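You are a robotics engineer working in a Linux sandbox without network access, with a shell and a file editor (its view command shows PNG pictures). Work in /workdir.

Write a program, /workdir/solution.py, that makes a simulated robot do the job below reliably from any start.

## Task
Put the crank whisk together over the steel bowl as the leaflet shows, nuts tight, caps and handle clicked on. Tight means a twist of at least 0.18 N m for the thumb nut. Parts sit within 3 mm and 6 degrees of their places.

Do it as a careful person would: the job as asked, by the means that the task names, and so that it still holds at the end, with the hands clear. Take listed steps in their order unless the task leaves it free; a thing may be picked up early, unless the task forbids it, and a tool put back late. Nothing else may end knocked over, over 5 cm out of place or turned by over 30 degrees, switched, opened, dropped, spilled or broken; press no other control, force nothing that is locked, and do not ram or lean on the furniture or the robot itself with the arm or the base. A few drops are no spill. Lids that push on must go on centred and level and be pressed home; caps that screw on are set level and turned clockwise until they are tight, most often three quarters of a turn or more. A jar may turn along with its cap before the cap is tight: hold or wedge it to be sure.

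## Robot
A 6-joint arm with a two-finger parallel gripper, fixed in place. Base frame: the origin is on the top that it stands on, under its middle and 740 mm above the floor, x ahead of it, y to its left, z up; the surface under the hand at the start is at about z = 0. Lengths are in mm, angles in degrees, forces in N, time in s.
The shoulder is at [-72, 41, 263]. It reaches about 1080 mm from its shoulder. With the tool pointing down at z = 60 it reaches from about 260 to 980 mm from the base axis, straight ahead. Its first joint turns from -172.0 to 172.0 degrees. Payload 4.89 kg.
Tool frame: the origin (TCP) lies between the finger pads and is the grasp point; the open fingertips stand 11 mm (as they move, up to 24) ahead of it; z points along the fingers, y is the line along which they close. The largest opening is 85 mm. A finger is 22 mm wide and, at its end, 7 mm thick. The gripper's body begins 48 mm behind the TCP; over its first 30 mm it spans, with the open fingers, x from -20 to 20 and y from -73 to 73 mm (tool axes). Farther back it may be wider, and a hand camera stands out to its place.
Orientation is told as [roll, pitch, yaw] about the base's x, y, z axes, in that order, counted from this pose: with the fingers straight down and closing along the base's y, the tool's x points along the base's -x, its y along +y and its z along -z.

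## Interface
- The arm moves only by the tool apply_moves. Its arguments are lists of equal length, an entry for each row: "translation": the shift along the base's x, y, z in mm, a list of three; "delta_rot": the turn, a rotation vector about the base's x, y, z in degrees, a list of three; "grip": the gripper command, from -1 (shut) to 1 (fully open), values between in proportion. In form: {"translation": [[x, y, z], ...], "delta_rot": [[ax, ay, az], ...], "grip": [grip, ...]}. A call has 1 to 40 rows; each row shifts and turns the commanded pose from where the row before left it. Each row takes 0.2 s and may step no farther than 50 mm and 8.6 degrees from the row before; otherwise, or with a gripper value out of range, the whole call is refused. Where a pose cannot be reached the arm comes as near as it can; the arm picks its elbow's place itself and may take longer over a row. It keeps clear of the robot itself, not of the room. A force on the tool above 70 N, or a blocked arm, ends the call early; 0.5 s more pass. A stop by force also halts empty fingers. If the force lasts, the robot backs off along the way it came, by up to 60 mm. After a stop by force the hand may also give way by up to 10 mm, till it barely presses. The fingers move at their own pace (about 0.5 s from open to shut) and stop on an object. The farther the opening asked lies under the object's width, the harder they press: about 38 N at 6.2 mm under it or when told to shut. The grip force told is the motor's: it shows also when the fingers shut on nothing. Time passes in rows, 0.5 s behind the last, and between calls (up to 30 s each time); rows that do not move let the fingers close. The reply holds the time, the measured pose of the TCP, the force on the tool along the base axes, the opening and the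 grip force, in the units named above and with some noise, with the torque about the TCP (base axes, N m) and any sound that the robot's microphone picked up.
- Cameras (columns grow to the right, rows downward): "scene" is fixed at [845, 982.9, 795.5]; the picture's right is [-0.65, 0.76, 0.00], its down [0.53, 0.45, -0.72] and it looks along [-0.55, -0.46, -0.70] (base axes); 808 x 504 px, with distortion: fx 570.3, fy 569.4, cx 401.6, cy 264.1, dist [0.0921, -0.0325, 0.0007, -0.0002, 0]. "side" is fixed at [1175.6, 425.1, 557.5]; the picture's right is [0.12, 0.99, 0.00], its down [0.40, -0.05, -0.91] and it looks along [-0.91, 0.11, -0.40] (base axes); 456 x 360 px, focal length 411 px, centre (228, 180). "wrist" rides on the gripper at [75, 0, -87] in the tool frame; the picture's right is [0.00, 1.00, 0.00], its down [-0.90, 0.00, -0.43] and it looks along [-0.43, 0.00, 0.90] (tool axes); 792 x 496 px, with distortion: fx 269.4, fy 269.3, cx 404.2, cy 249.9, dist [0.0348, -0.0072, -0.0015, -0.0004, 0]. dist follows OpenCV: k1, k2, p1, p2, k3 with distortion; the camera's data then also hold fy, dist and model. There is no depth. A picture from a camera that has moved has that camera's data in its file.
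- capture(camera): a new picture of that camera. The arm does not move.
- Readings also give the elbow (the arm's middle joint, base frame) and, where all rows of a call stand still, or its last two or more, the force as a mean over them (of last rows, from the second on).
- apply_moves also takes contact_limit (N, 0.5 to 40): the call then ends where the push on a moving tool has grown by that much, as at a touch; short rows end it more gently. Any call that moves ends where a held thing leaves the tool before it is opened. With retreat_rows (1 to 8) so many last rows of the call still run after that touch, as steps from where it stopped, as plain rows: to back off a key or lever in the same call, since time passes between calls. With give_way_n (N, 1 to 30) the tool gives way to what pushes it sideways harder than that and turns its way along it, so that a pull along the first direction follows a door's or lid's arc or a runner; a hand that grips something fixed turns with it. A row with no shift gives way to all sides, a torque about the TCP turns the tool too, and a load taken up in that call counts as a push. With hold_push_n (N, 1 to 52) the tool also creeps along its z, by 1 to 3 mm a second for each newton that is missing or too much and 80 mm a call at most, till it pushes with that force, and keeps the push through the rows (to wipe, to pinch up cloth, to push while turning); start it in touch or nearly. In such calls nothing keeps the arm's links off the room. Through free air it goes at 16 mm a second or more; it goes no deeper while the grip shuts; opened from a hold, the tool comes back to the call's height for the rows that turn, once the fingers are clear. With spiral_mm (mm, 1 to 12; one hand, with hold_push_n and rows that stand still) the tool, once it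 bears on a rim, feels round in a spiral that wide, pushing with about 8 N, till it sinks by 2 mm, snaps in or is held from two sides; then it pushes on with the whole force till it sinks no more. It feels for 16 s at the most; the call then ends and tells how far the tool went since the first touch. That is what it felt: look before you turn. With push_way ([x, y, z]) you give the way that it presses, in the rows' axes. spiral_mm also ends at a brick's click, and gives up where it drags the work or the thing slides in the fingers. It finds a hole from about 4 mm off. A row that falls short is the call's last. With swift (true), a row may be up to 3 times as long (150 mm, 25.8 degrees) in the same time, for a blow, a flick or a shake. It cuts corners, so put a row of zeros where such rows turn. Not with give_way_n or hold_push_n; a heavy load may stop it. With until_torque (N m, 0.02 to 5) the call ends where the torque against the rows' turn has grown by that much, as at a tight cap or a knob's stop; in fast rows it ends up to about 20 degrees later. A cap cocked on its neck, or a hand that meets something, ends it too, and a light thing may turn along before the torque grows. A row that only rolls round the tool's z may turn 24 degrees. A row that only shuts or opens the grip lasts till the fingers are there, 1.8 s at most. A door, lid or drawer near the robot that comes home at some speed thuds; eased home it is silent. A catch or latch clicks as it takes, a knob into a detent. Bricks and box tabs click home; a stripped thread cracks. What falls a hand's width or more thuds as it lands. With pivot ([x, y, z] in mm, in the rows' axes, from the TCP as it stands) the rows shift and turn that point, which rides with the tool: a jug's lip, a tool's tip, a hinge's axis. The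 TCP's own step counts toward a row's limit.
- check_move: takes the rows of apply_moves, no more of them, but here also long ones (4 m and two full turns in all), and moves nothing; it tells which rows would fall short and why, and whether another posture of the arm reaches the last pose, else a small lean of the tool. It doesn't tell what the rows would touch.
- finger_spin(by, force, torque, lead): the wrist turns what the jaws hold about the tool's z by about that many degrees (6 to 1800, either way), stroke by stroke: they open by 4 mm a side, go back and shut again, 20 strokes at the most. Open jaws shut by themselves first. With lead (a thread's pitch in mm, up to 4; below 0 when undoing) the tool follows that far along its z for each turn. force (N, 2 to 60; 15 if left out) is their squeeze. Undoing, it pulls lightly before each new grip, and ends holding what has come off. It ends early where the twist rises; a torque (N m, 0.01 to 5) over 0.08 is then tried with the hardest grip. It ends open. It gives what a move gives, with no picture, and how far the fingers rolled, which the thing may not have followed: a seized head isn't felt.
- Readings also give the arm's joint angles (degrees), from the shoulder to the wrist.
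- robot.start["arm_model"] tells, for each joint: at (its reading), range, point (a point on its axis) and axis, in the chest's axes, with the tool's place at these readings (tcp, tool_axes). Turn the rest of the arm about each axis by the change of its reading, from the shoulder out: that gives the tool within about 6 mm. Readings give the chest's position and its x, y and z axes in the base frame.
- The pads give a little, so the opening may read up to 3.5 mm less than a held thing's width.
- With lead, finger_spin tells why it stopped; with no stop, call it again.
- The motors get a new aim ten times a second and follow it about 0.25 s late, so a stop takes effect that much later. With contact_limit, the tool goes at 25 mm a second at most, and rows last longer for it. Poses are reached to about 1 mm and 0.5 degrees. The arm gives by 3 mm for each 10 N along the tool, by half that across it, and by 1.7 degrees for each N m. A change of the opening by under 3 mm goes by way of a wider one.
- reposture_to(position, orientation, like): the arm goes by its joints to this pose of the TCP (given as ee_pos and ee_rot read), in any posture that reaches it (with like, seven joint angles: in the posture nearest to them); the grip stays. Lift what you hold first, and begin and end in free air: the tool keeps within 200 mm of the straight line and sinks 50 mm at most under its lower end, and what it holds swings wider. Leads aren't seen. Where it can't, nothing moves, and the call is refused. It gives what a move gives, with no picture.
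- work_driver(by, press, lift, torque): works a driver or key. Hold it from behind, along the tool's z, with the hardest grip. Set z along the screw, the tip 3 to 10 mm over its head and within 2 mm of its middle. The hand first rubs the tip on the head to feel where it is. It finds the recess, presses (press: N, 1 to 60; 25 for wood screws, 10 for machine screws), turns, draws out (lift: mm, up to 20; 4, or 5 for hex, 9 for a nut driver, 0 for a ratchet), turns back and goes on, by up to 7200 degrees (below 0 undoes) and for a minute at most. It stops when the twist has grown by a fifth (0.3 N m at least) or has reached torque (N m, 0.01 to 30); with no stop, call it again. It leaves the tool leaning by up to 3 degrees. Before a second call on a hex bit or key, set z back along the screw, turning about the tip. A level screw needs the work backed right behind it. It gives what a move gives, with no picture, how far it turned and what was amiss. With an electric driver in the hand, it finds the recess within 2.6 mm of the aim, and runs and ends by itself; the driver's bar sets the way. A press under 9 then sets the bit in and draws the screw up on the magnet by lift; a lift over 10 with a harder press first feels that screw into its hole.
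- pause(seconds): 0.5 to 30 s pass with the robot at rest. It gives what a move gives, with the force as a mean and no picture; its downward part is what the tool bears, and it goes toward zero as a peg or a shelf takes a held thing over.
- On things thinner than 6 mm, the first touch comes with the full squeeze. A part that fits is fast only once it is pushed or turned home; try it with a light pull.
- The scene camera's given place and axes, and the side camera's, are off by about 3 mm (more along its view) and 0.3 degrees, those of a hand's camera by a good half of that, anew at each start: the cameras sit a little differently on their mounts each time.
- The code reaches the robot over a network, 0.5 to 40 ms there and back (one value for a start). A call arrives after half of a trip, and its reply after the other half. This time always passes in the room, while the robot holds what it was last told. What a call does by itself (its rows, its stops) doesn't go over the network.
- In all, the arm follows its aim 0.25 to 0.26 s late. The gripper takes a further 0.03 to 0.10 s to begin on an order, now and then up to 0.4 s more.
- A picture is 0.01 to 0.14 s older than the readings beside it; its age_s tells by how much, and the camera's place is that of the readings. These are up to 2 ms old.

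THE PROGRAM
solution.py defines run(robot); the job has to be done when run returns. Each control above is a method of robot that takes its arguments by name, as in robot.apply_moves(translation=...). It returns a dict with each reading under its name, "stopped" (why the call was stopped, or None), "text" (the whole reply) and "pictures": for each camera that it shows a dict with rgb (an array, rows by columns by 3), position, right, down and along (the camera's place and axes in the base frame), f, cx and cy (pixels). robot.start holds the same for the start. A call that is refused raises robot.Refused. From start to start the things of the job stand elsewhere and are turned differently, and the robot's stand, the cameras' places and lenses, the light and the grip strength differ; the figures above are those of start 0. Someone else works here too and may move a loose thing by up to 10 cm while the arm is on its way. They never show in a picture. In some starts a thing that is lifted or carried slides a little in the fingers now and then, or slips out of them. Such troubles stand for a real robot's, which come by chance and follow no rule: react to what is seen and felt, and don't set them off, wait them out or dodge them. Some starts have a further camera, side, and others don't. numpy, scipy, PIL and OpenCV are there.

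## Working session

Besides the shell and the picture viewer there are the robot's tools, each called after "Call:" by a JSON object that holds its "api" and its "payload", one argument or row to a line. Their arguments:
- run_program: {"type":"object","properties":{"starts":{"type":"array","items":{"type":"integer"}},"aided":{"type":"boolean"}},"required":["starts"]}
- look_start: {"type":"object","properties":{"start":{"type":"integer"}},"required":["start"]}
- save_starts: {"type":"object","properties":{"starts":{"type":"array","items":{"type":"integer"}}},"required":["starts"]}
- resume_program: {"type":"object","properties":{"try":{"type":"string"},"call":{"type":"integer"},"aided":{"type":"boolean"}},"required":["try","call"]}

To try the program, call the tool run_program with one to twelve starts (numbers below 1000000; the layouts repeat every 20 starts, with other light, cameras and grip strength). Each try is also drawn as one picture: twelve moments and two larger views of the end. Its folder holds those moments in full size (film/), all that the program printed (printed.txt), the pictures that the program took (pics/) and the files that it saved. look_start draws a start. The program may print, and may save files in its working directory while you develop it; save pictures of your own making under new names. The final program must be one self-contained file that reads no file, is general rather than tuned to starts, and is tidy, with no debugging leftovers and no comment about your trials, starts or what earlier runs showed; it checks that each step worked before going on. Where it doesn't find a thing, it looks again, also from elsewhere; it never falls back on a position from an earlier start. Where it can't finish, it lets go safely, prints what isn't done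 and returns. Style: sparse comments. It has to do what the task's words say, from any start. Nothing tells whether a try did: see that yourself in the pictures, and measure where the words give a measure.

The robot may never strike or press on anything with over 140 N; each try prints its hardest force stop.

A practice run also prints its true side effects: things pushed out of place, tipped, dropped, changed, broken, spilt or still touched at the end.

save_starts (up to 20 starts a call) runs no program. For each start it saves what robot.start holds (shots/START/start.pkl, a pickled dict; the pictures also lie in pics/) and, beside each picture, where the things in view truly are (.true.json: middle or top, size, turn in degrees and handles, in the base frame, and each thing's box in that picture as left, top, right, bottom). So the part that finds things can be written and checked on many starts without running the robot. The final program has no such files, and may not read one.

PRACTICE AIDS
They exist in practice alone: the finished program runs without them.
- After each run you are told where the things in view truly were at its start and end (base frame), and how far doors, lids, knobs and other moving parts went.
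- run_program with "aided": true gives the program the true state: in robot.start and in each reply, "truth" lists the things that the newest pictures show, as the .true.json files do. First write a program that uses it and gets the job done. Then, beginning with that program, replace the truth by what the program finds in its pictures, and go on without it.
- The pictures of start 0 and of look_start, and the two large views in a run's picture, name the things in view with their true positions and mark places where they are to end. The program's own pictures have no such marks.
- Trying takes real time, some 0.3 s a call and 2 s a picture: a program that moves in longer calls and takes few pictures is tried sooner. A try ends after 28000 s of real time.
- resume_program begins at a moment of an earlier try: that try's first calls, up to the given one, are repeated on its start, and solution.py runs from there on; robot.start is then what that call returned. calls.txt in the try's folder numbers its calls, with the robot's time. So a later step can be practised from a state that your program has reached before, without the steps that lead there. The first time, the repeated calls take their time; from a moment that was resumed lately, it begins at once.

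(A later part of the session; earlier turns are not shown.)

```bash
cd /workdir && ls && wc -l src/*.py && diff -r src src030
```

```text
__pycache__
build.py
cal.py
dev.py
ed.py
ev.py
exp_rest.py
geo.py
leaf.py
lg.sh
lib0.py
lib1.py
lint.py
ok.py
pics
pq.sh
pr.sh
runs
rv.py
sc.py
shots
show.py
solution.py
src
src023
src025
src026
src030
start0
steps1.py
survey0.py
survey1.py
t1.py
t10.py
t11.py
t12.py
t13.py
t14.py
t15.py
t16.py
t17.py
t18.py
t19.py
t2.py
t20.py
t21.py
t22.py
t23.py
t24.py
t25.py
t26.py
t27.py
t28.py
t29.py
t3.py
t30.py
t31.py
t32.py
t33.py
t34.py
t35.py
t36.py
t37.py
t38.py
t39.py
t4.py
t40.py
t41.py
t42.py
t43.py
t44.py
t45.py
t46.py
t47.py
t48.py
t49.py
t5.py
t50.py
t51.py
t52.py
t53.py
t54.py
t55.py
t56.py
t6.py
t7.py
t8.py
t9.py
topv.py
tr.py
truth.py
tv.py
v
whisks.pkl
   239 src/a_geometry.py
   121 src/b_parts.py
   177 src/c_vision.py
   231 src/d_finding.py
   157 src/e_arm.py
   125 src/f_room.py
   331 src/g_scene.py
   307 src/h_plans.py
   471 src/i_job.py
    52 src/z_debug.py
  2211 total
diff -r src/g_scene.py src030/g_scene.py
195,196c195
<             fits = [fit(LEVER, pose @ upright(ZERO, yaw), views, TURN, cover, 10, True) for yaw in (0, -18, 18)]
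<             pose = max(fits, key=lambda item: item[1])[0]
---
>             pose = fit(LEVER, pose, views, TURN, cover, 10, True)[0]
diff -r src/h_plans.py src030/h_plans.py
79c79
< GIRTHS = {"spacer": [(22, 24)], "nut": [(28, 14)], "gear": [(27, 5), (18, 14)], "cap": [(16, 13)], "handle": [(23, 22)], "blue cap": [(21, 14)],
---
> GIRTHS = {"spacer": [(22, 24)], "nut": [(28, 10)], "gear": [(27, 5), (18, 14)], "cap": [(16, 8)], "handle": [(23, 22)], "blue cap": [(21, 9)],
diff -r src/i_job.py src030/i_job.py
239,240c239
<             tool = pose @ thing.seat.inverse()
<             if self.scene.travel(tool.shifted((entry + POISE) * Z)) and self.arm.reaches(line(self.arm.aim, tool.shifted(2 * Z))):
---
>             if self.scene.travel(pose.shifted((entry + POISE) * Z) @ thing.seat.inverse()):
```

```bash
cd /workdir && cat build.py && cat src/a_geometry.py src/b_parts.py
```

```text
import glob,sys
final=len(sys.argv)>1
text=''.join(open(f).read() for f in sorted(glob.glob('/workdir/src/*.py')) if not(final and 'z_debug' in f))
if final: text=''.join(l for l in text.splitlines(True) if not l.rstrip().endswith('#D'))
compile(text,'solution.py','exec'); open('/workdir/solution.py','w').write(text); print(len(text.splitlines()),'lines')
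"""Assembles the crank whisk over the steel bowl, in the order of the leaflet. Millimetres and degrees."""
import collections
import contextlib
import functools
import itertools

import cv2
import numpy as np
from scipy import ndimage, sparse
from scipy.sparse.csgraph import dijkstra
from scipy.spatial.transform import Rotation

X, Y, Z = np.eye(3)
ZERO = np.zeros(3)
DOWN = np.diag([-1.0, 1.0, -1.0])


class Trouble(Exception):
    """A step did not go as meant."""


class Missing(Exception):
    """Something that the job needs is nowhere to be seen."""


# ---------------------------------------------------------------- geometry

def norm(v):
    return np.sqrt(np.einsum("...i,...i", v, v))


def cross(a, b):
    return np.array([a[1] * b[2] - a[2] * b[1], a[2] * b[0] - a[0] * b[2], a[0] * b[1] - a[1] * b[0]])


def unit(v):
    return v / np.maximum(norm(v), 1e-9)[..., None]


def turn(vector):
    return cv2.Rodrigues(np.radians(np.asarray(vector, float)))[0]


def turn_vector(matrix):
    return Rotation.from_matrix(matrix).as_rotvec(degrees=True)


def heading(angle):
    return np.array([np.cos(np.radians(angle)), np.sin(np.radians(angle)), 0.0])


def bearing(v):
    return np.degrees(np.arctan2(v[1], v[0]))


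def angle_between(a, b):
    return np.degrees(np.arccos(np.clip(a @ b, -1, 1)))


def wrap(angle, period=360):
    return (angle + period / 2) % period - period / 2


def flat(v):
    return v * (X + Y)


class Pose:
    def __init__(self, p=ZERO, R=np.eye(3)):
        self.p, self.R = np.array(p, float), np.array(R, float)

    def __matmul__(self, other):
        return Pose(self.out(other.p), self.R @ other.R)

    def inverse(self):
        return Pose(-self.p @ self.R, self.R.T)

    def out(self, points):
        return np.asarray(points) @ self.R.T + self.p

    def into(self, points):
        return (np.asarray(points) - self.p) @ self.R

    def shifted(self, by):
        return Pose(self.p + by, self.R)

    def nudged(self, twist):
        return Pose(self.p + twist[:3], turn(twist[3:]) @ self.R)

    def toward(self, other, share):
        return self.nudged(share * np.r_[other.p - self.p, turn_vector(other.R @ self.R.T)])

    @property
    def axis(self):
        return self.R[:, 2]

    @property
    def yaw(self):
        return bearing(self.R[:, 0])

    @property
    def tilt(self):
        return angle_between(self.axis, Z)

    @property
    def roll(self):
        return -bearing(-self.R[2]) if self.tilt > 10 else 0.0


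def upright(p, yaw=0.0):
    return Pose(p, turn(yaw * Z))


def along(p, axis):
    x = unit(cross(Y if abs(axis[1]) < 0.9 else X, axis))
    return Pose(p, np.c_[x, cross(axis, x), axis])


def tool_pose(p, yaw, lean=0.0):
    """Fingers down, the camera behind as seen along yaw; lean tips the fingers forward."""
    return Pose(p, turn(yaw * Z) @ turn(-lean * Y) @ DOWN)


class Solid:
    """A box, or a cylinder along its z, given by its half sizes."""

    def __init__(self, pose, half, round_):
        self.pose, self.half, self.round = pose, np.array(half, float), round_

    def moved(self, pose):
        return Solid(pose @ self.pose, self.half, self.round)

    def hides(self, points, eye):
        o = self.pose.into(eye)
        d = self.pose.into(points) - o + 1e-9
        t = np.sort([(-self.half - o) / d, (self.half - o) / d], axis=0)
        enter, leave = t[0].max(-1), t[1].min(-1)
        if self.round:
            a, b = (d[..., :2] ** 2).sum(-1), d[..., :2] @ o[:2]
            root = np.sqrt(np.maximum(b * b - a * (o[:2] @ o[:2] - self.half[0] ** 2), 0))
            enter, leave = np.maximum(enter, (-b - root) / a), np.minimum(leave, (-b + root) / a)
        return (enter < leave) & (enter < 1) & (leave > 0)

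    def skin(self, gap):
        """Points over the surface, no farther apart than gap."""
        x, y, z = (np.linspace(-h, h, int(np.ceil(2 * h / gap)) + 1) for h in self.half)
        if self.round:
            r = self.half[0]
            rings = [(r, h) for h in z] + [(q, h) for q in np.arange(r - gap, 0, -gap) for h in z[[0, -1]]]
            points = np.vstack([q * circle(max(6, int(6.3 * q / gap) + 1)) + h * Z for q, h in rings])
        else:
            points = np.array(list(itertools.product(x, y, z)))
            points = points[(np.abs(points) > self.half - 1e-6).any(1)]
        return self.pose.out(points)


def circle(count):
    a = (np.arange(count) + 0.5) * 2 * np.pi / count
    return np.c_[np.cos(a), np.sin(a), np.zeros(count)]


def box(x, y, z):
    low, high = np.array([x, y, z], float).T
    return Solid(Pose((low + high) / 2), (high - low) / 2, False)


def rod(radius, z0, z1, x=0.0, y=0.0):
    return Solid(Pose([x, y, (z0 + z1) / 2]), [radius, radius, (z1 - z0) / 2], True)


class Obstacles:
    def __init__(self, solids):
        self.axes = np.float32([solid.pose.R.T for solid in solids]).reshape(-1, 3, 3)
        self.centres = self.axes @ np.float32([solid.pose.p for solid in solids]).reshape(-1, 3, 1)
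        self.halves = np.float32([solid.half for solid in solids]).reshape(-1, 3, 1)
        self.round = np.array([solid.round for solid in solids], bool)

    def distances(self, points, which=slice(None)):
        q, round_ = np.abs(self.axes[which] @ np.float32(points).T - self.centres[which]), self.round[which]
        q[round_, 0] = np.sqrt(q[round_, 0] ** 2 + q[round_, 1] ** 2)
        q[round_, 1] = -1e3
        q -= self.halves[which]
        return np.sqrt((np.maximum(q, 0) ** 2).sum(1)) + np.minimum(q.max(1), 0)

    def gap(self, points, radii=0.0, far=40.0):
        """The least distance of these balls from the solids, up to far."""
        middle = points[::max(len(points) // 16, 1)].mean(0)
        near = self.distances(middle[None])[:, 0] < (norm(points - middle) + radii).max() + far
        return float((self.distances(points, near) - radii).min(initial=far)) if near.any() else far


def hidden_by(solids, points, eye):
    hidden = np.zeros(np.shape(points)[:-1], bool)
    for solid in solids:
        hidden |= solid.hides(points, eye)
    return hidden


def rim(radius, z, face=1, x=0.0, y=0.0, hole=False):
    """Edge samples of a circle: place, tangent and the normals of the two faces that meet there."""
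    out = circle(int(np.clip(4 * radius, 24, 120)))
    return np.stack([radius * out + [x, y, z], np.cross(Z, out), face * Z + 0 * out, -out if hole else out], 1)


def ridge(a, b, first, second, gap=3.0):
    a, b = np.array(a, float), np.array(b, float)
    count = int(np.clip(norm(b - a) / gap, 4, 50))
    return np.array([[a + (b - a) * (i + 0.5) / count, unit(b - a), first, second] for i in range(count)])


def top_ridges(x, y, z):
    return np.vstack([ridge([x[0], v, z], [x[1], v, z], Z, s * Y) for v, s in zip(y, (-1, 1))]
                     + [ridge([u, y[0], z], [u, y[1], z], Z, s * X) for u, s in zip(x, (-1, 1))])


class Shape:
    """Solids for clearance and hiding; edges and the flanks of rods for fitting to pictures."""

    def __init__(self, solids, edges=(), flanks=(), cover=None):
        self.solids, self.flanks = solids, flanks
        self.cover = solids if cover is None else cover
        self.edges = np.vstack(edges) if len(edges) else np.zeros((0, 4, 3))

    def outline(self, eye, creases):
        """Places, tangents and outward directions of the edges seen from eye, in the shape's axes."""
        place, tangent, first, second = self.edges.transpose(1, 0, 2)
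        sight = unit(eye - place)
        a, b = (first * sight).sum(1), (second * sight).sum(1)
        keep = (a * b < 0) | (creases & (a > 0) & (b > 0))
        parts = [np.stack([place, tangent, unit(first + second)], 1)[keep]]
        for flank in self.flanks:
            offset, radius, half = flat(eye - flank.pose.p), flank.half[0], flank.half[2]
            if norm(offset) > 1.5 * radius:
                for side in (-1, 1):
                    out = heading(bearing(offset) + side * np.degrees(np.arccos(radius / norm(offset))))
                    count = max(3, int(half))
                    parts.append(np.array([[flank.pose.p + radius * out + h * Z, Z, out]
                                           for h in (np.arange(count) + 0.5) / count * 2 * half - half]))
        return np.vstack(parts).transpose(1, 0, 2)


# ---------------------------------------------------------------- the parts and the hand

POST, SPINDLE, TAB, CRANK_ARM = 128.0, 42.0, 64.0, 50.0


def turned(*sections, hole=0.0):
    """A round part from its sections: radius, bottom, top."""
    rods = [rod(*section) for section in sections]
    edges = [rim(r, z, face) for r, low, high in sections for z, face in ((low, -1), (high, 1))]
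    if hole:
        edges.append(rim(hole, sections[-1][2], hole=True))
    return Shape(rods, edges, rods)


def both(make):
    return [item for side in (-1, 1) for item in make(side)]


STAND_RODS = both(lambda s: [rod(11, 30, 93, s * POST), rod(4, 93, 158, s * POST)])
CRANK_SOLIDS = [rod(29, 0, 10), box((0, 56.5), (-7, 7), (37, 45)), rod(10.6, 10, 45), rod(3, 45, 63, CRANK_ARM)]
LEVER = Shape(CRANK_SOLIDS, [rim(2.8, 62.5, x=CRANK_ARM), *[
    edge for z, face in ((45, 1), (37, -1)) for edge in (
        np.roll(rim(6.8, z, face, CRANK_ARM), 7, 0)[:14],
        *both(lambda s: [ridge([10, 7 * s, z], [50, 7 * s, z], face * Z, s * Y, 1.5)]))]], CRANK_SOLIDS[3:])
RACK_ENDS = both(lambda s: [box((s * 119 - 5, s * 119 + 5), (-33, 33), (8, 104))])
SHEET = Pose(ZERO, turn(59.5 * X))
SHAPES = {
    "stand": Shape(
        [box((-155, 155), (-70, 70), (0, 18)), rod(63, 18, 23), *both(lambda s: [rod(15, 18, 30, s * POST)]), *STAND_RODS],
        [top_ridges((-154.5, 154.5), (-69.5, 69.5), 16.5), *both(lambda s: [rim(11, 93, x=s * POST)])], STAND_RODS),
    "ring": Shape([rod(56, 0, 11)], [rim(56, 11), rim(56, 0, -1), rim(44, 11, hole=True)], [rod(56, 0, 11)]),
    "bowl": Shape([rod(44, 0, 12), rod(75, 12, 30), rod(88, 30, 55), rod(100, 55, 103)], [rim(101, 102)],
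                  cover=[rod(62, 12, 30), rod(80, 30, 55), rod(88, 55, 80), rod(94, 80, 102)]),
    "spacer": turned((11, 0, 40), hole=4.5),
    "bridge": Shape(
        [box((-147, 147), (-29, 29), (0, 12)), box((-20, 20), (29, 84), (0, 12)), rod(9, 12, 16), rod(4, 16, 73)],
        [top_ridges((-147, 147), (-29, 29), 12), top_ridges((-20, 20), (28, 84), 12), rim(11.5, 12, y=TAB, hole=True),
         *both(lambda s: [rim(5, 12, x=s * POST, hole=True), rim(21.25, 12, x=s * SPINDLE, hole=True)])]),
    "nut": turned((9, 0, 4), (14.7, 4, 16), hole=4.4),
    "whisk": Shape([rod(17.5, -99, -72), rod(11, -72, -55), rod(4.5, -55, -12), rod(20.5, -12, 0), rod(25, 0, 4), rod(4, 4, 32)],
                   [rim(25, 0, -1), rim(25, 4), rim(20.5, -8, -1), rim(16.5, -12, -1)],
                   [rod(25, 0, 4), rod(20.5, -8, 0), rod(2.6, -28, -12), rod(3.6, -39, -28), rod(3.7, 4, 22), rod(3, 22, 32)],
                   [rod(2.6, -39, -12), rod(16.5, -12, -8), rod(20.5, -8, 0), rod(25, 0, 4), rod(3, 4, 32)]),
    "gear": turned((14.3, 0, 10), (9, 10, 18), hole=4.1),
    "cap": turned((8, 0, 12.2)),
    "funnel": Shape([rod(11, 0, 26), rod(21, 26, 38), rod(29, 38, 63)], [rim(29, 63), rim(10.5, 0, -1)],
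                    [rod(29, 52, 63), rod(10.8, 2, 22)], [rod(10.5, 0, 28), rod(14, 28, 38), rod(20, 38, 51), rod(29, 51, 63)]),
    "crank": Shape(CRANK_SOLIDS, [rim(29, 10), rim(29, 0, -1), rim(10.6, 45), rim(4.5, 45, hole=True), LEVER.edges], CRANK_SOLIDS[2:]),
    "handle": turned((11, 0, 19), (11.7, 19, 33.5)),
    "blue cap": turned((10.5, 0, 14.2)),
    "rack": Shape([box((-124, 124), (-33, 33), (104, 112)), box((-124, 124), (-40, 40), (0, 8)), *RACK_ENDS],
                  [top_ridges((-124, 124), (-33, 33), 112), top_ridges((-124, 124), (-40, 40), 8)]),
    "leaflet": Shape([box((-218, 218), (0, 308), (-10, 8)).moved(SHEET), box((-218, 218), (0, 195), (0, 3))]),
}


class Thing:
    """A thing on the table, or on its host once it is built in."""

    def __init__(self, kind, pose, score=1.0):
        self.kind, self.shape, self.score = kind, SHAPES[kind], score
        self.host, self.seat, self.fell = None, pose, False

    @property
    def pose(self):
        return self.seat if self.host is None else self.host.pose @ self.seat

    @pose.setter
    def pose(self, pose):
        self.seat = pose if self.host is None else self.host.pose.inverse() @ pose

    def hand_over(self, host):
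        pose, self.host = self.pose, host
        self.pose = pose

    @property
    def skin(self):
        return self.pose.out(skin_of(self.kind))

    @property
    def solids(self):
        return [solid.moved(self.pose) for solid in self.shape.solids]

    @property
    def cover(self):
        return [solid.moved(self.pose) for solid in self.shape.cover]


@functools.lru_cache(maxsize=None)
def skin_of(kind):
    return np.vstack([solid.skin(5 if solid.half.max() < 35 else 14) for solid in SHAPES[kind].solids])


def tip_ahead(width):
    return np.sqrt(57.15 ** 2 - (width / 2 - 6) ** 2) - 32.85


def finger_solids(width):
    tip, half = tip_ahead(width), width / 2
    return both(lambda s: [box((-11, 11), sorted((s * half, s * (half + 8))), (tip - 9, tip)),
                           box((-11, 11), sorted((s * half, s * (half + 13))), (tip - 38, tip - 9))])


def knuckle_solids(width):
    tip, half = tip_ahead(width), width / 2
    return [box((-20, 20), (-63 - 0.14 * width, 63 + 0.14 * width), (-95, -52)),
            *both(lambda s: [box((-14, 14), sorted((s * half, s * (half + 23))), (tip - 46, tip - 35)),
                             box((-19.5, 19.5), sorted((s * 0.5 * half, s * (0.75 * half + 43))), (-52, tip - 44))])]


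HOUSING = [rod(39, -150, -86), box((-58, -30), (-18, 18), (-126, -82)), box((30, 70), (-17, 17), (-124, -89)),
           box((66, 100), (-17, 17), (-119, -82))]


@functools.lru_cache(maxsize=None)
def hand_skin(width):
    """Points on the fingers, and on the rest of the hand."""
    return (np.vstack([solid.skin(6) for solid in finger_solids(width)]),
            np.vstack([solid.skin(13) for solid in knuckle_solids(width) + HOUSING]))
```

```bash
cd /workdir && cat src/c_vision.py src/d_finding.py
```

```text
# ---------------------------------------------------------------- pictures

class View:
    """A picture with its camera; a hand camera's place follows from the tool's pose and the mount."""

    def __init__(self, picture, tool=None, width=0.0, mount=None):
        self.rgb = np.ascontiguousarray(picture["rgb"])
        self.focal = np.array([picture["f"], picture.get("fy", picture["f"])])
        self.centre = np.array([picture["cx"], picture["cy"]])
        self.dist = np.array(picture.get("dist", np.zeros(5)), float)
        self.fixed = Pose(picture["position"], np.c_[picture["right"], picture["down"], picture["along"]])
        self.tool, self.mount, self.width, self.labels = tool, mount, width, None

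    @property
    def hand(self):
        return [] if self.tool is None else [solid.moved(self.tool) for solid in finger_solids(self.width) + knuckle_solids(self.width)]

    @property
    def camera(self):
        return self.fixed if self.tool is None else self.tool @ self.mount

    def project(self, points, camera=None):
        c = (camera or self.camera).into(points)
        x, y = (np.clip(c[..., i] / np.maximum(c[..., 2], 1e-3), -1.9, 1.9) for i in (0, 1))
        k1, k2, p1, p2 = self.dist[:4]
        r2 = x * x + y * y
        gain = 1 + k1 * r2 + k2 * r2 * r2
        return self.centre + self.focal * np.stack([x * gain + 2 * p1 * x * y + p2 * (r2 + 2 * x * x),
                                                    y * gain + p1 * (r2 + 2 * y * y) + 2 * p2 * x * y], -1)

    def rays(self, pixels):
        pixels = np.asarray(pixels, float)
        plain = cv2.undistortPoints(((pixels - self.centre) / self.focal).reshape(-1, 1, 2), np.eye(3), self.dist)
        return unit(np.c_[plain[:, 0], np.ones(len(plain))] @ self.camera.R.T).reshape(*pixels.shape[:-1], 3)

    def shows(self, points, solids=(), border=3):
        uv = self.project(points)
        inside = ((uv > border) & (uv < np.array(self.rgb.shape[1::-1]) - 1 - border)).all(-1)
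        return inside & ~hidden_by([*self.hand, *solids], points, self.camera.p)

    def contrast(self):
        """Brightness and two stretched colour differences."""
        mix = np.array([[0.3, 0.5, 0.2], [1.0, -1.0, 0.0], [0.3, 0.3, -0.6]], np.float32)
        return cv2.transform(self.rgb.astype(np.float32), mix)


def sample(image, pixels):
    grid = np.asarray(pixels, np.float32).reshape(-1, 2)
    padded = np.pad(grid, ((0, -len(grid) % 512), (0, 0))).reshape(-1, 512, 2)
    if not len(grid):
        return np.zeros((*np.shape(pixels)[:-1], *image.shape[2:]), np.float32)
    values = cv2.remap(image, padded, None, cv2.INTER_LINEAR, borderMode=cv2.BORDER_REPLICATE)
    return values.reshape(-1, *image.shape[2:])[:len(grid)].reshape(*np.shape(pixels)[:-1], *image.shape[2:])


class Trace:
    """A shape's outline in one view, with the picture's edge strength across each of its samples."""
    STEP = 0.5

    def __init__(self, view, shape, pose, solids, reach, creases=False):
        place, tangent, out = shape.outline(pose.into(view.camera.p), creases)
        own = [solid.moved(pose) for solid in shape.cover]
        seen = view.shows(pose.out(place + 0.8 * out), [*own, *solids])
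        self.view, self.place, self.share = view, place[seen], seen.mean() if len(seen) else 0.0
        points = pose.out(self.place)
        self.pixel = view.project(points)
        ahead = unit(view.project(points + 0.1 * tangent[seen] @ pose.R.T) - self.pixel)
        normal = ahead[:, ::-1] * [1, -1]
        outward = view.project(points + 0.1 * out[seen] @ pose.R.T) - self.pixel
        self.normal = normal * np.where((normal * outward).sum(1) < 0, -1, 1)[:, None]
        self.offsets = np.arange(-reach - 1, reach + 1.01, self.STEP)
        across = self.pixel[:, None] + self.offsets[:, None] * self.normal[:, None]
        image = view.contrast()
        profile = sum(sample(image, across + s * ahead[:, None]) for s in (-1, 0, 1)) / 3
        self.strength = norm(ndimage.gaussian_filter1d(profile, 1.3, axis=1, order=1, mode="nearest")) / self.STEP

    def shift(self, pose, camera=None):
        """How far the samples lie outside their first places, in pixels, at another pose."""
        return ((self.view.project(pose.out(self.place), camera) - self.pixel) * self.normal).sum(-1)

    def slopes(self, pose, ways):
        return 20 * np.array([self.shift(pose.nudged(0.05 * way)) for way in ways]).T

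    def score(self, shifts):
        index = np.clip(np.rint((shifts - self.offsets[0]) / self.STEP).astype(int), 0, len(self.offsets) - 1)
        s = self.strength[np.arange(len(self.place)), index]
        return (s / (s + 8)).sum(-1)

    def nearest_edges(self, spread):
        """The offset of the likeliest edge at each sample, and its weight."""
        s = self.strength
        peak = (s[:, 1:-1] >= s[:, :-2]) & (s[:, 1:-1] > s[:, 2:])
        worth = peak * np.sqrt(s[:, 1:-1]) * np.exp(-0.5 * (self.offsets[1:-1] / spread) ** 2)
        rows, best = np.arange(len(s)), worth.argmax(1) + 1
        a, b, c = s[rows, best - 1], s[rows, best], s[rows, best + 1]
        fine = np.clip(0.5 * (a - c) / np.minimum(a - 2 * b + c, -1e-6), -1, 1)
        return self.offsets[best] + fine * self.STEP, peak.any(1) * b ** 2 / (b ** 2 + 16)


def robust_step(jacobian, offsets, weights, scale, prior, gone=0.0):
    step = np.zeros(jacobian.shape[1])
    for width in (4 * scale, 2 * scale, scale, scale):
        w = weights / (1 + ((offsets - jacobian @ step) / width) ** 2) ** 2
        step = np.linalg.solve(jacobian.T @ (w[:, None] * jacobian) + np.diag(prior), jacobian.T @ (w * offsets) - prior * gone)
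    return step


SLIDE = np.eye(6)[:2]
SLIDE_TURN = np.eye(6)[[0, 1, 5]]
TURN = np.eye(6)[[5]]
SHIFT = np.eye(6)[:3]
FREE = np.eye(6)


def slides(*directions):
    return np.c_[np.array(directions), np.zeros((len(directions), 3))]


def swings(*axes, lever=ZERO):
    """Turns about a pivot from which the shape's origin lies at lever."""
    return np.c_[np.radians(np.cross(axes, lever)), axes]


def fit(shape, pose, views, ways, solids=(), search=0.0, creases=False, doubt=10.0):
    """Moves a shape along the given twists, by about doubt at most, till its outline lies on the pictures' edges.

    The first two twists are searched over a wider range. Returns the pose and the share of the outline that is matched."""
    def traces(reach):
        found = [Trace(view, shape, pose, solids, reach, creases) for view in views]
        found = [trace for trace in found if len(trace.place)]
        return found, [trace.slopes(pose, ways) for trace in found]

    if search:
        nearest = min(norm(view.camera.p - pose.p) for view in views)
        pitch = nearest / views[0].focal[0]
        found, slopes = traces(np.ceil(1.5 * search / pitch) + 2)
        steps = np.linspace(-search, search, 2 * int(min(np.ceil(search / pitch), 16)) + 1)
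        grid = np.array(list(itertools.product(steps, repeat=len(ways[:2]))))
        grid = grid[norm(grid) <= search + 1e-6]
        if found:
            worth = sum(trace.score(grid @ slope[:, :2].T) for trace, slope in zip(found, slopes))
            worth *= 1 - 0.08 * (norm(grid) / search) ** 2
            pose = pose.nudged(grid[worth.argmax()] @ ways[:2])
    matched, gone = 0.0, np.zeros(len(ways))
    for spread in (3.0, 2.0, 1.2, 1.0):
        found, slopes = traces(np.ceil(2 * spread))
        if sum(len(trace.place) for trace in found) < 12:
            return pose, 0.0
        offsets, weights = np.hstack([trace.nearest_edges(spread) for trace in found])
        jacobian = np.c_[np.vstack(slopes), np.ones(len(offsets))]
        prior = len(offsets) * np.r_[0.006 / np.square(doubt) * np.ones(len(ways)), 0.02]
        step = robust_step(jacobian, offsets, weights, 0.5 * spread, prior, np.r_[gone, 0])
        pose, gone = pose.nudged(step[:-1] @ ways), gone + step[:-1]
        matched = np.mean(weights * (np.abs(offsets - jacobian @ step) < 0.8))
    return pose, matched


def calibrate(mount, views, things):
    """Finds how the hand camera sits on the tool from several views of upright things; changes mount and their poses."""
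    for spread in (4.0, 3.0, 2.0, 1.2, 1.0, 1.0):
        blocks, edges = [], []
        for index, thing in enumerate(things):
            others = [solid for other in things if other is not thing for solid in other.cover]
            for trace in (Trace(view, thing.shape, thing.pose, others, np.ceil(2 * spread)) for view in views):
                if len(trace.place):
                    block = np.zeros((len(trace.place), 6 + 4 * len(things)))
                    block[:, :6] = 20 * np.array([trace.shift(thing.pose, trace.view.tool @ mount.nudged(0.05 * way)) for way in FREE]).T
                    block[:, 6 + 4 * index:10 + 4 * index] = np.c_[trace.slopes(thing.pose, SLIDE_TURN), np.ones(len(block))]
                    blocks.append(block)
                    edges.append(trace.nearest_edges(spread))
        step = robust_step(np.vstack(blocks), *np.hstack(edges), 0.5 * spread, np.r_[0.1, 0.1, 0.1, 5, 5, 5, [0.02, 0.02, 0.02, 5] * len(things)])
        better = mount.nudged(step[:6])
        mount.p, mount.R = better.p, better.R
        for thing, own in zip(things, step[6:].reshape(-1, 4)):
            thing.pose = thing.pose.nudged(own[:3] @ SLIDE_TURN)


# ---------------------------------------------------------------- finding things by their colours

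UNSEEN, WOOD, BEECH, TEAL, BLUE, RED, ORANGE, YELLOW, PALE, DARK, OTHER = range(11)


def tints(rgb):
    r, g, b = np.log(cv2.GaussianBlur(rgb.astype(np.float32), (0, 0), 0.6) + 6).transpose(2, 0, 1)
    return np.dstack([r - g, b - g, g])


def table_tint(views, middle):
    """The table's colour as this camera renders it."""
    points = middle + sheet_of((-300, 300), (-300, 300), 0, 13)
    seen = np.vstack([sample(tints(view.rgb), view.project(points[view.shows(points)])) for view in views])
    warmth = seen[:, 0] - seen[:, 1]
    return np.median(seen[warmth >= np.percentile(warmth, 45)], axis=0) * np.float32([1, 1, 0])


def label_colours(view, tint):
    """Gives each pixel of the view a colour name, judged against the table's colour and brightness."""
    a, b, light = (tints(view.rgb) - tint).transpose(2, 0, 1)
    wood = (np.abs(a) < 0.055) & (np.abs(b + 0.01) < 0.09)

    def spread(image):
        small = cv2.resize(image.astype(np.float32), None, fx=0.125, fy=0.125, interpolation=cv2.INTER_AREA)
        return cv2.GaussianBlur(small, (0, 0), 4) + 0.02 * cv2.GaussianBlur(small, (0, 0), 25)

    shade = light - cv2.resize((spread(light * wood) + 1e-5 * np.median(light)) / (spread(wood) + 1e-5), light.shape[::-1])
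    tests = {BLUE: (b > 0.48) & (a < -0.25), TEAL: a < -0.45, RED: (a > 0.6) & (b > -0.12), ORANGE: a > 0.32, YELLOW: b < -0.42,
             DARK: (shade < -0.5) & (b > 0.06), PALE: (b > 0.09) & (a < -0.04), BEECH: (a > 0.065) & (b < -0.06), WOOD: wood}
    view.labels = np.select(list(tests.values()), list(tests), OTHER).astype(np.uint8)
    height, width = light.shape
    pixels = np.dstack(np.meshgrid(np.arange(1.5, width, 4), np.arange(1.5, height, 4)))
    hand = hidden_by(view.hand, view.camera.p + 400 * view.rays(pixels), view.camera.p).astype(np.uint8)
    view.labels[cv2.resize(cv2.dilate(hand, np.ones((3, 3))), (width, height)) > 0] = UNSEEN
    return view


def sheet_of(x, y, z, gap):
    return np.array([[u, v, z] for u in np.linspace(*x, int(np.ptp(x) / gap) + 2) for v in np.linspace(*y, int(np.ptp(y) / gap) + 2)])


def frame_of(x, y, z):
    points = sheet_of((-x, x), (-y, y), z, 30)
    return points[(np.abs(points[:, :2]) > [x - 1, y - 1]).any(1)]


def hoops(*sizes):
    return np.vstack([radius * circle(int(np.clip(radius, 3, 16))) + z * Z for radius, z in sizes])


def spins(step, period=360):
    return [upright(ZERO, yaw) for yaw in np.arange(0, period, step)]


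LYING, NOSED = 85, 129
TILTS = {"spacer": (0, 90), "nut": (0, 90, 180), "gear": (0, 90, 127, 180), "cap": (0, 90, 180), "handle": (0, 90, 180),
         "blue cap": (0, 90, 180), "funnel": (0, 71, 180), "crank": (0, 117)}


def whisk_height(tilt):
    """How high the flange of a whisk is whose wires, or else whose spindle, rest on the table."""
    return 22.0 if tilt > 105 else 81.5 * np.cos(np.radians(tilt)) + 17.5


def whisk_rests(*tilts):
    return [along(whisk_height(tilt) * Z, turn(tilt * heading(yaw)) @ Z) for tilt, step in tilts for yaw in range(0, 360, step)]


def resting(kind, tilt, yaw, roll=0.0):
    """A part on the level with its middle over the origin, rolled round its own axis and tilted toward yaw."""
    pose = Pose(ZERO, turn(yaw * Z) @ turn(tilt * Y) @ turn(roll * Z))
    points = pose.out(skin_of(kind))
    return pose.shifted((whisk_height(tilt) if kind == "whisk" else -points[:, 2].min()) * Z - flat(points.mean(0)))


@functools.lru_cache(maxsize=None)
def tumbles(kind):
    """The ways in which a part may come to rest after a fall."""
    if kind not in TILTS:
        return [*LOOKS[kind].rests, *(whisk_rests((NOSED, 12)) if kind == "whisk" else [])]
    if kind == "crank":
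        return [resting(kind, tilt, yaw, roll) for tilt, roll in ((0, 0), (117, 90), (117, -90)) for yaw in range(0, 360, 15)]
    return [resting(kind, tilt, yaw) for tilt in TILTS[kind] for yaw in (range(0, 360, 24) if tilt % 180 else [0])]


class Looks:
    """A thing's colours, points in it that show them, points round it that do not, and the ways it may rest."""

    def __init__(self, colours, inner, outer, rests=(Pose(),), stride=1):
        self.colours = tuple(float(colours.get(label, 0)) for label in range(OTHER + 1))
        self.inner, self.outer, self.rests, self.stride = np.vstack(inner), np.vstack(outer), rests, stride


GREY, BLACK, PRINT = {PALE: 1, DARK: 1}, {DARK: 1, PALE: 0.3}, {label: 1 for label in range(TEAL, OTHER + 1)}
LOOKS = {
    "stand": Looks({TEAL: 1}, [frame_of(147, 62, 18)], [frame_of(166, 81, 18)], spins(3, 180), 2),
    "rack": Looks({BEECH: 1}, [frame_of(117, 27, 108), frame_of(117, 33, 6)], [frame_of(135, 44, 108), frame_of(135, 51, 6)],
                  spins(4, 180), 2),
    "bowl": Looks(GREY, [hoops((92, 102), (50, 102), (60, 30))], [hoops((108, 102), (115, 102), (95, 0))], stride=2),
    "bridge": Looks({PALE: 1}, [frame_of(140, 24, 12), sheet_of((-15, 15), (38, 78), 12, 18)],
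                    [frame_of(157, 39, 12), sheet_of((-42, 42), (-8, 8), 6, 90), sheet_of((-30, 30), (55, 75), 12, 70)],
                    spins(4), 2),
    "leaflet": Looks(PRINT, [SHEET.out(frame_of(204, 70, 0) + 76 * Y)], [SHEET.out(frame_of(222, 70, 0) + 76 * Y)[[*range(6), *range(-6, 0)]],
                                                                         np.outer(np.linspace(-200, 200, 15), X) - 10 * Y],
                     [upright(ZERO, side + yaw) for side in range(0, 360, 90) for yaw in (-4, -2, 0, 2, 4)], 2),
    "funnel": Looks({ORANGE: 1, RED: 0.7}, [hoops((23, 60), (22, 54), (12, 42))], [hoops((36, 60), (36, 54))], [Pose(84 * Z)]),
    "ring": Looks({RED: 1}, [hoops((50, 6))], [hoops((34, 6), (66, 6))]),
    "crank": Looks({RED: 1}, [hoops((22, 6)), [[0, 0, 24]], sheet_of((16, 52), (-3, 3), 42, 8)],
                   [hoops((37, 6)), sheet_of((36, 56), (-14, 14), 42, 30)], spins(10)),
    "whisk": Looks({PALE: 1, DARK: 0.8}, [hoops((21, 2), (10, -8), (3, -60), (6, -78)), np.outer([*range(8, 30, 5), *range(-50, -15, 3)], Z)],
                   [radius * circle(8) + z * Z for radius, z in ((26, 32), (38, 0), (26, -36), (30, -76))],
                   [upright(112 * Z), *whisk_rests((LYING, 9), (80, 12), (55, 24), (18, 45))]),
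    "spacer": Looks(BLACK, [hoops((7, 6), (7, 18), (7, 36))], [hoops((18, 18), (18, 36))]),
    "nut": Looks({PALE: 1, DARK: 0.5}, [hoops((11, 12), (10, 6))], [hoops((21, 12))]),
    "gear": Looks({YELLOW: 1}, [hoops((10, 6), (7, 12))], [hoops((21, 6))]),
    "cap": Looks(BLACK, [hoops((4.5, 6), (4.5, 12))], [hoops((14, 12))]),
    "handle": Looks({BEECH: 1}, [hoops((7, 6), (7, 18), (7, 30))], [hoops((18, 18), (18, 30))]),
    "blue cap": Looks({BLUE: 1}, [hoops((6, 6), (6, 12))], [hoops((17, 12))]),
}


def likeness(thing, views, solids):
    """The share of a thing's inner points that show its colours, or None if it is out of sight."""
    looks = LOOKS[thing.kind]
    points = thing.pose.out(looks.inner)
    pixels = [view.project(points[view.shows(points, solids)]).round().astype(int) for view in views]
    shown = np.concatenate([view.labels[uv[:, 1], uv[:, 0]] for view, uv in zip(views, pixels)])
    shown = shown[shown != UNSEEN]
    return np.mean(np.array(looks.colours)[shown] > 0) if len(shown) >= 0.4 * len(points) else None


def apart(thing, obstacles):
    """Whether a thing can be where it seems to be, with these obstacles round it."""
    points = thing.pose.out(LOOKS[thing.kind].inner)
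    return obstacles.gap(points.mean(0)[None]) > 1 and (thing.kind != "whisk" or thing.pose.tilt < 8 or obstacles.gap(points) > -4)


def silhouette(view, solids):
    mask = np.zeros(view.labels.shape, np.uint8)
    for solid in solids:
        points = solid.skin(max(solid.half[:2].max() / 2, 5))
        points = points[view.camera.into(points)[:, 2] > 20]
        if len(points) > 2:
            cv2.fillConvexPoly(mask, cv2.convexHull(view.project(points).round().astype(np.int32)), 1)
    return cv2.dilate(mask, np.ones((5, 5))) > 0


class Search:
    """Gathers the colours of several views on level slices of the space over a rectangle of the table."""
    PITCH, LAYER, MARGIN = 3.0, 6, 96

    def __init__(self, views, frame, half, known=()):
        self.views, self.labels = views, [view.labels.copy() for view in views]
        self.size = 8 * np.ceil(np.array(half) / self.PITCH / 4).astype(int)
        self.frame = frame @ Pose(np.r_[-(self.size - 1) / 2 * self.PITCH, 0])
        self.known, self.slices, self.sums = [], {}, {}
        for view, labels in zip(views, self.labels):
            labels[silhouette(view, [MOUNT_PLATE, BASE_COLUMN]) & (labels != WOOD) & (labels != RED)] = UNSEEN
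        for thing in known:
            self.explain(thing)

    def explain(self, thing):
        """Takes the pixels that a known thing accounts for out of the evidence."""
        own = (np.array(LOOKS[thing.kind].colours) > 0) | (np.arange(OTHER + 1) == OTHER)
        for view, labels in zip(self.views, self.labels):
            mask = silhouette(view, thing.solids)
            labels[mask] *= ~own[labels[mask]]
        self.known.append(thing)
        self.sums = {}

    def evidence(self, colours, layer):
        """For each cell of a slice: the least and the most that the views leave for the share of these colours."""
        if layer not in self.slices:
            x, y = np.meshgrid(*[np.arange(1.5, count, 4) * self.PITCH for count in self.size])
            points = self.frame.out(np.dstack([x, y, np.full(x.shape, layer * self.LAYER)]))
            self.slices[layer] = [np.float32([*view.project(points).transpose(2, 0, 1), view.focal[0] / norm(points - view.camera.p)])
                                  for view in self.views]
        if (colours, layer) not in self.sums:
            tables = np.pad(np.float32([colours, np.arange(OTHER + 1) > 0]), ((0, 0), (0, 255 - OTHER)))
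            total = np.zeros((2, *self.size[::-1]), np.float32)
            for coarse, labels in zip(self.slices[layer], self.labels):
                u, v, weight = (cv2.resize(layer_map, tuple(self.size)) for layer_map in coarse)
                shown = cv2.remap(labels, u, v, cv2.INTER_NEAREST)
                total += [weight * cv2.LUT(shown, table) for table in tables]
            self.sums[colours, layer] = [np.pad((total[0] + 0.08 * doubt) / (total[1] + 0.08), self.MARGIN, constant_values=doubt)
                                         for doubt in (0.0, 0.5)]
        return self.sums[colours, layer]

    def mean(self, looks, points, which):
        cells = np.rint(points[points[:, 2] > -3] / [self.PITCH, self.PITCH, self.LAYER]).astype(int) + [self.MARGIN, self.MARGIN, 0]
        return sum(self.evidence(looks.colours, k)[which][j:j + self.size[1]:looks.stride, i:i + self.size[0]:looks.stride]
                   for i, j, k in cells) / len(cells)

    def candidates(self, kind, rests, most, least=0.2):
        """The places that look most like this kind of thing, best first."""
        looks, self.sums = LOOKS[kind], {}
        scores = np.array([np.int16(1000 * (self.mean(looks, rest.out(looks.inner), 0) - self.mean(looks, rest.out(looks.outer), 1)))
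                           for rest in rests])
        taken, found = Obstacles([solid for thing in self.known for solid in thing.cover]), []
        reach = int(max(norm(looks.inner[:, :2]).max(), 15) / self.PITCH / looks.stride) + 1
        for _ in range(8 * most):
            k, j, i = np.unravel_index(scores.argmax(), scores.shape)
            if scores[k, j, i] < 1000 * least or len(found) == most:
                break
            thing = Thing(kind, self.frame @ rests[k].shifted(self.PITCH * looks.stride * np.array([i, j, 0])), scores[k, j, i] / 1000)
            if apart(thing, taken):
                found.append(thing)
            similar = [kind in TILTS or rest.axis @ rests[k].axis > 0.85 for rest in rests]
            scores[similar, max(j - reach, 0):j + reach + 1, max(i - reach, 0):i + reach + 1] = 0
        return found

    def wood(self, layer):
        share = self.evidence(tuple(float(label == WOOD) for label in range(OTHER + 1)), layer)[0]
        return share[self.MARGIN:-self.MARGIN, self.MARGIN:-self.MARGIN]

    def doubtful(self):
        """Places that are not seen to be bare table."""
        cells = np.argwhere(cv2.blur(self.wood(1), (3, 3))[12:-12, 12:-12] < 0.5)[:, ::-1] + 12
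        cells = np.unique(cells // 8, axis=0) * 8 + 3.5
        return self.frame.out(np.c_[cells * self.PITCH, np.full(len(cells), 10)])

    def table(self):
        """The middle and the half sizes of the table top."""
        mask = cv2.morphologyEx((self.wood(0) > 0.55).astype(np.uint8), cv2.MORPH_OPEN, np.ones((9, 9)))
        _, patches, stats, _ = cv2.connectedComponentsWithStats(cv2.dilate(mask, np.ones((51, 51))))
        cells = np.argwhere(mask & (patches == 1 + stats[1:, cv2.CC_STAT_AREA].argmax()))[:, ::-1]
        middle, size, angle = cv2.minAreaRect(np.float32(cells * self.PITCH))
        return self.frame @ upright([*middle, 0], angle), np.array(size) / 2
```

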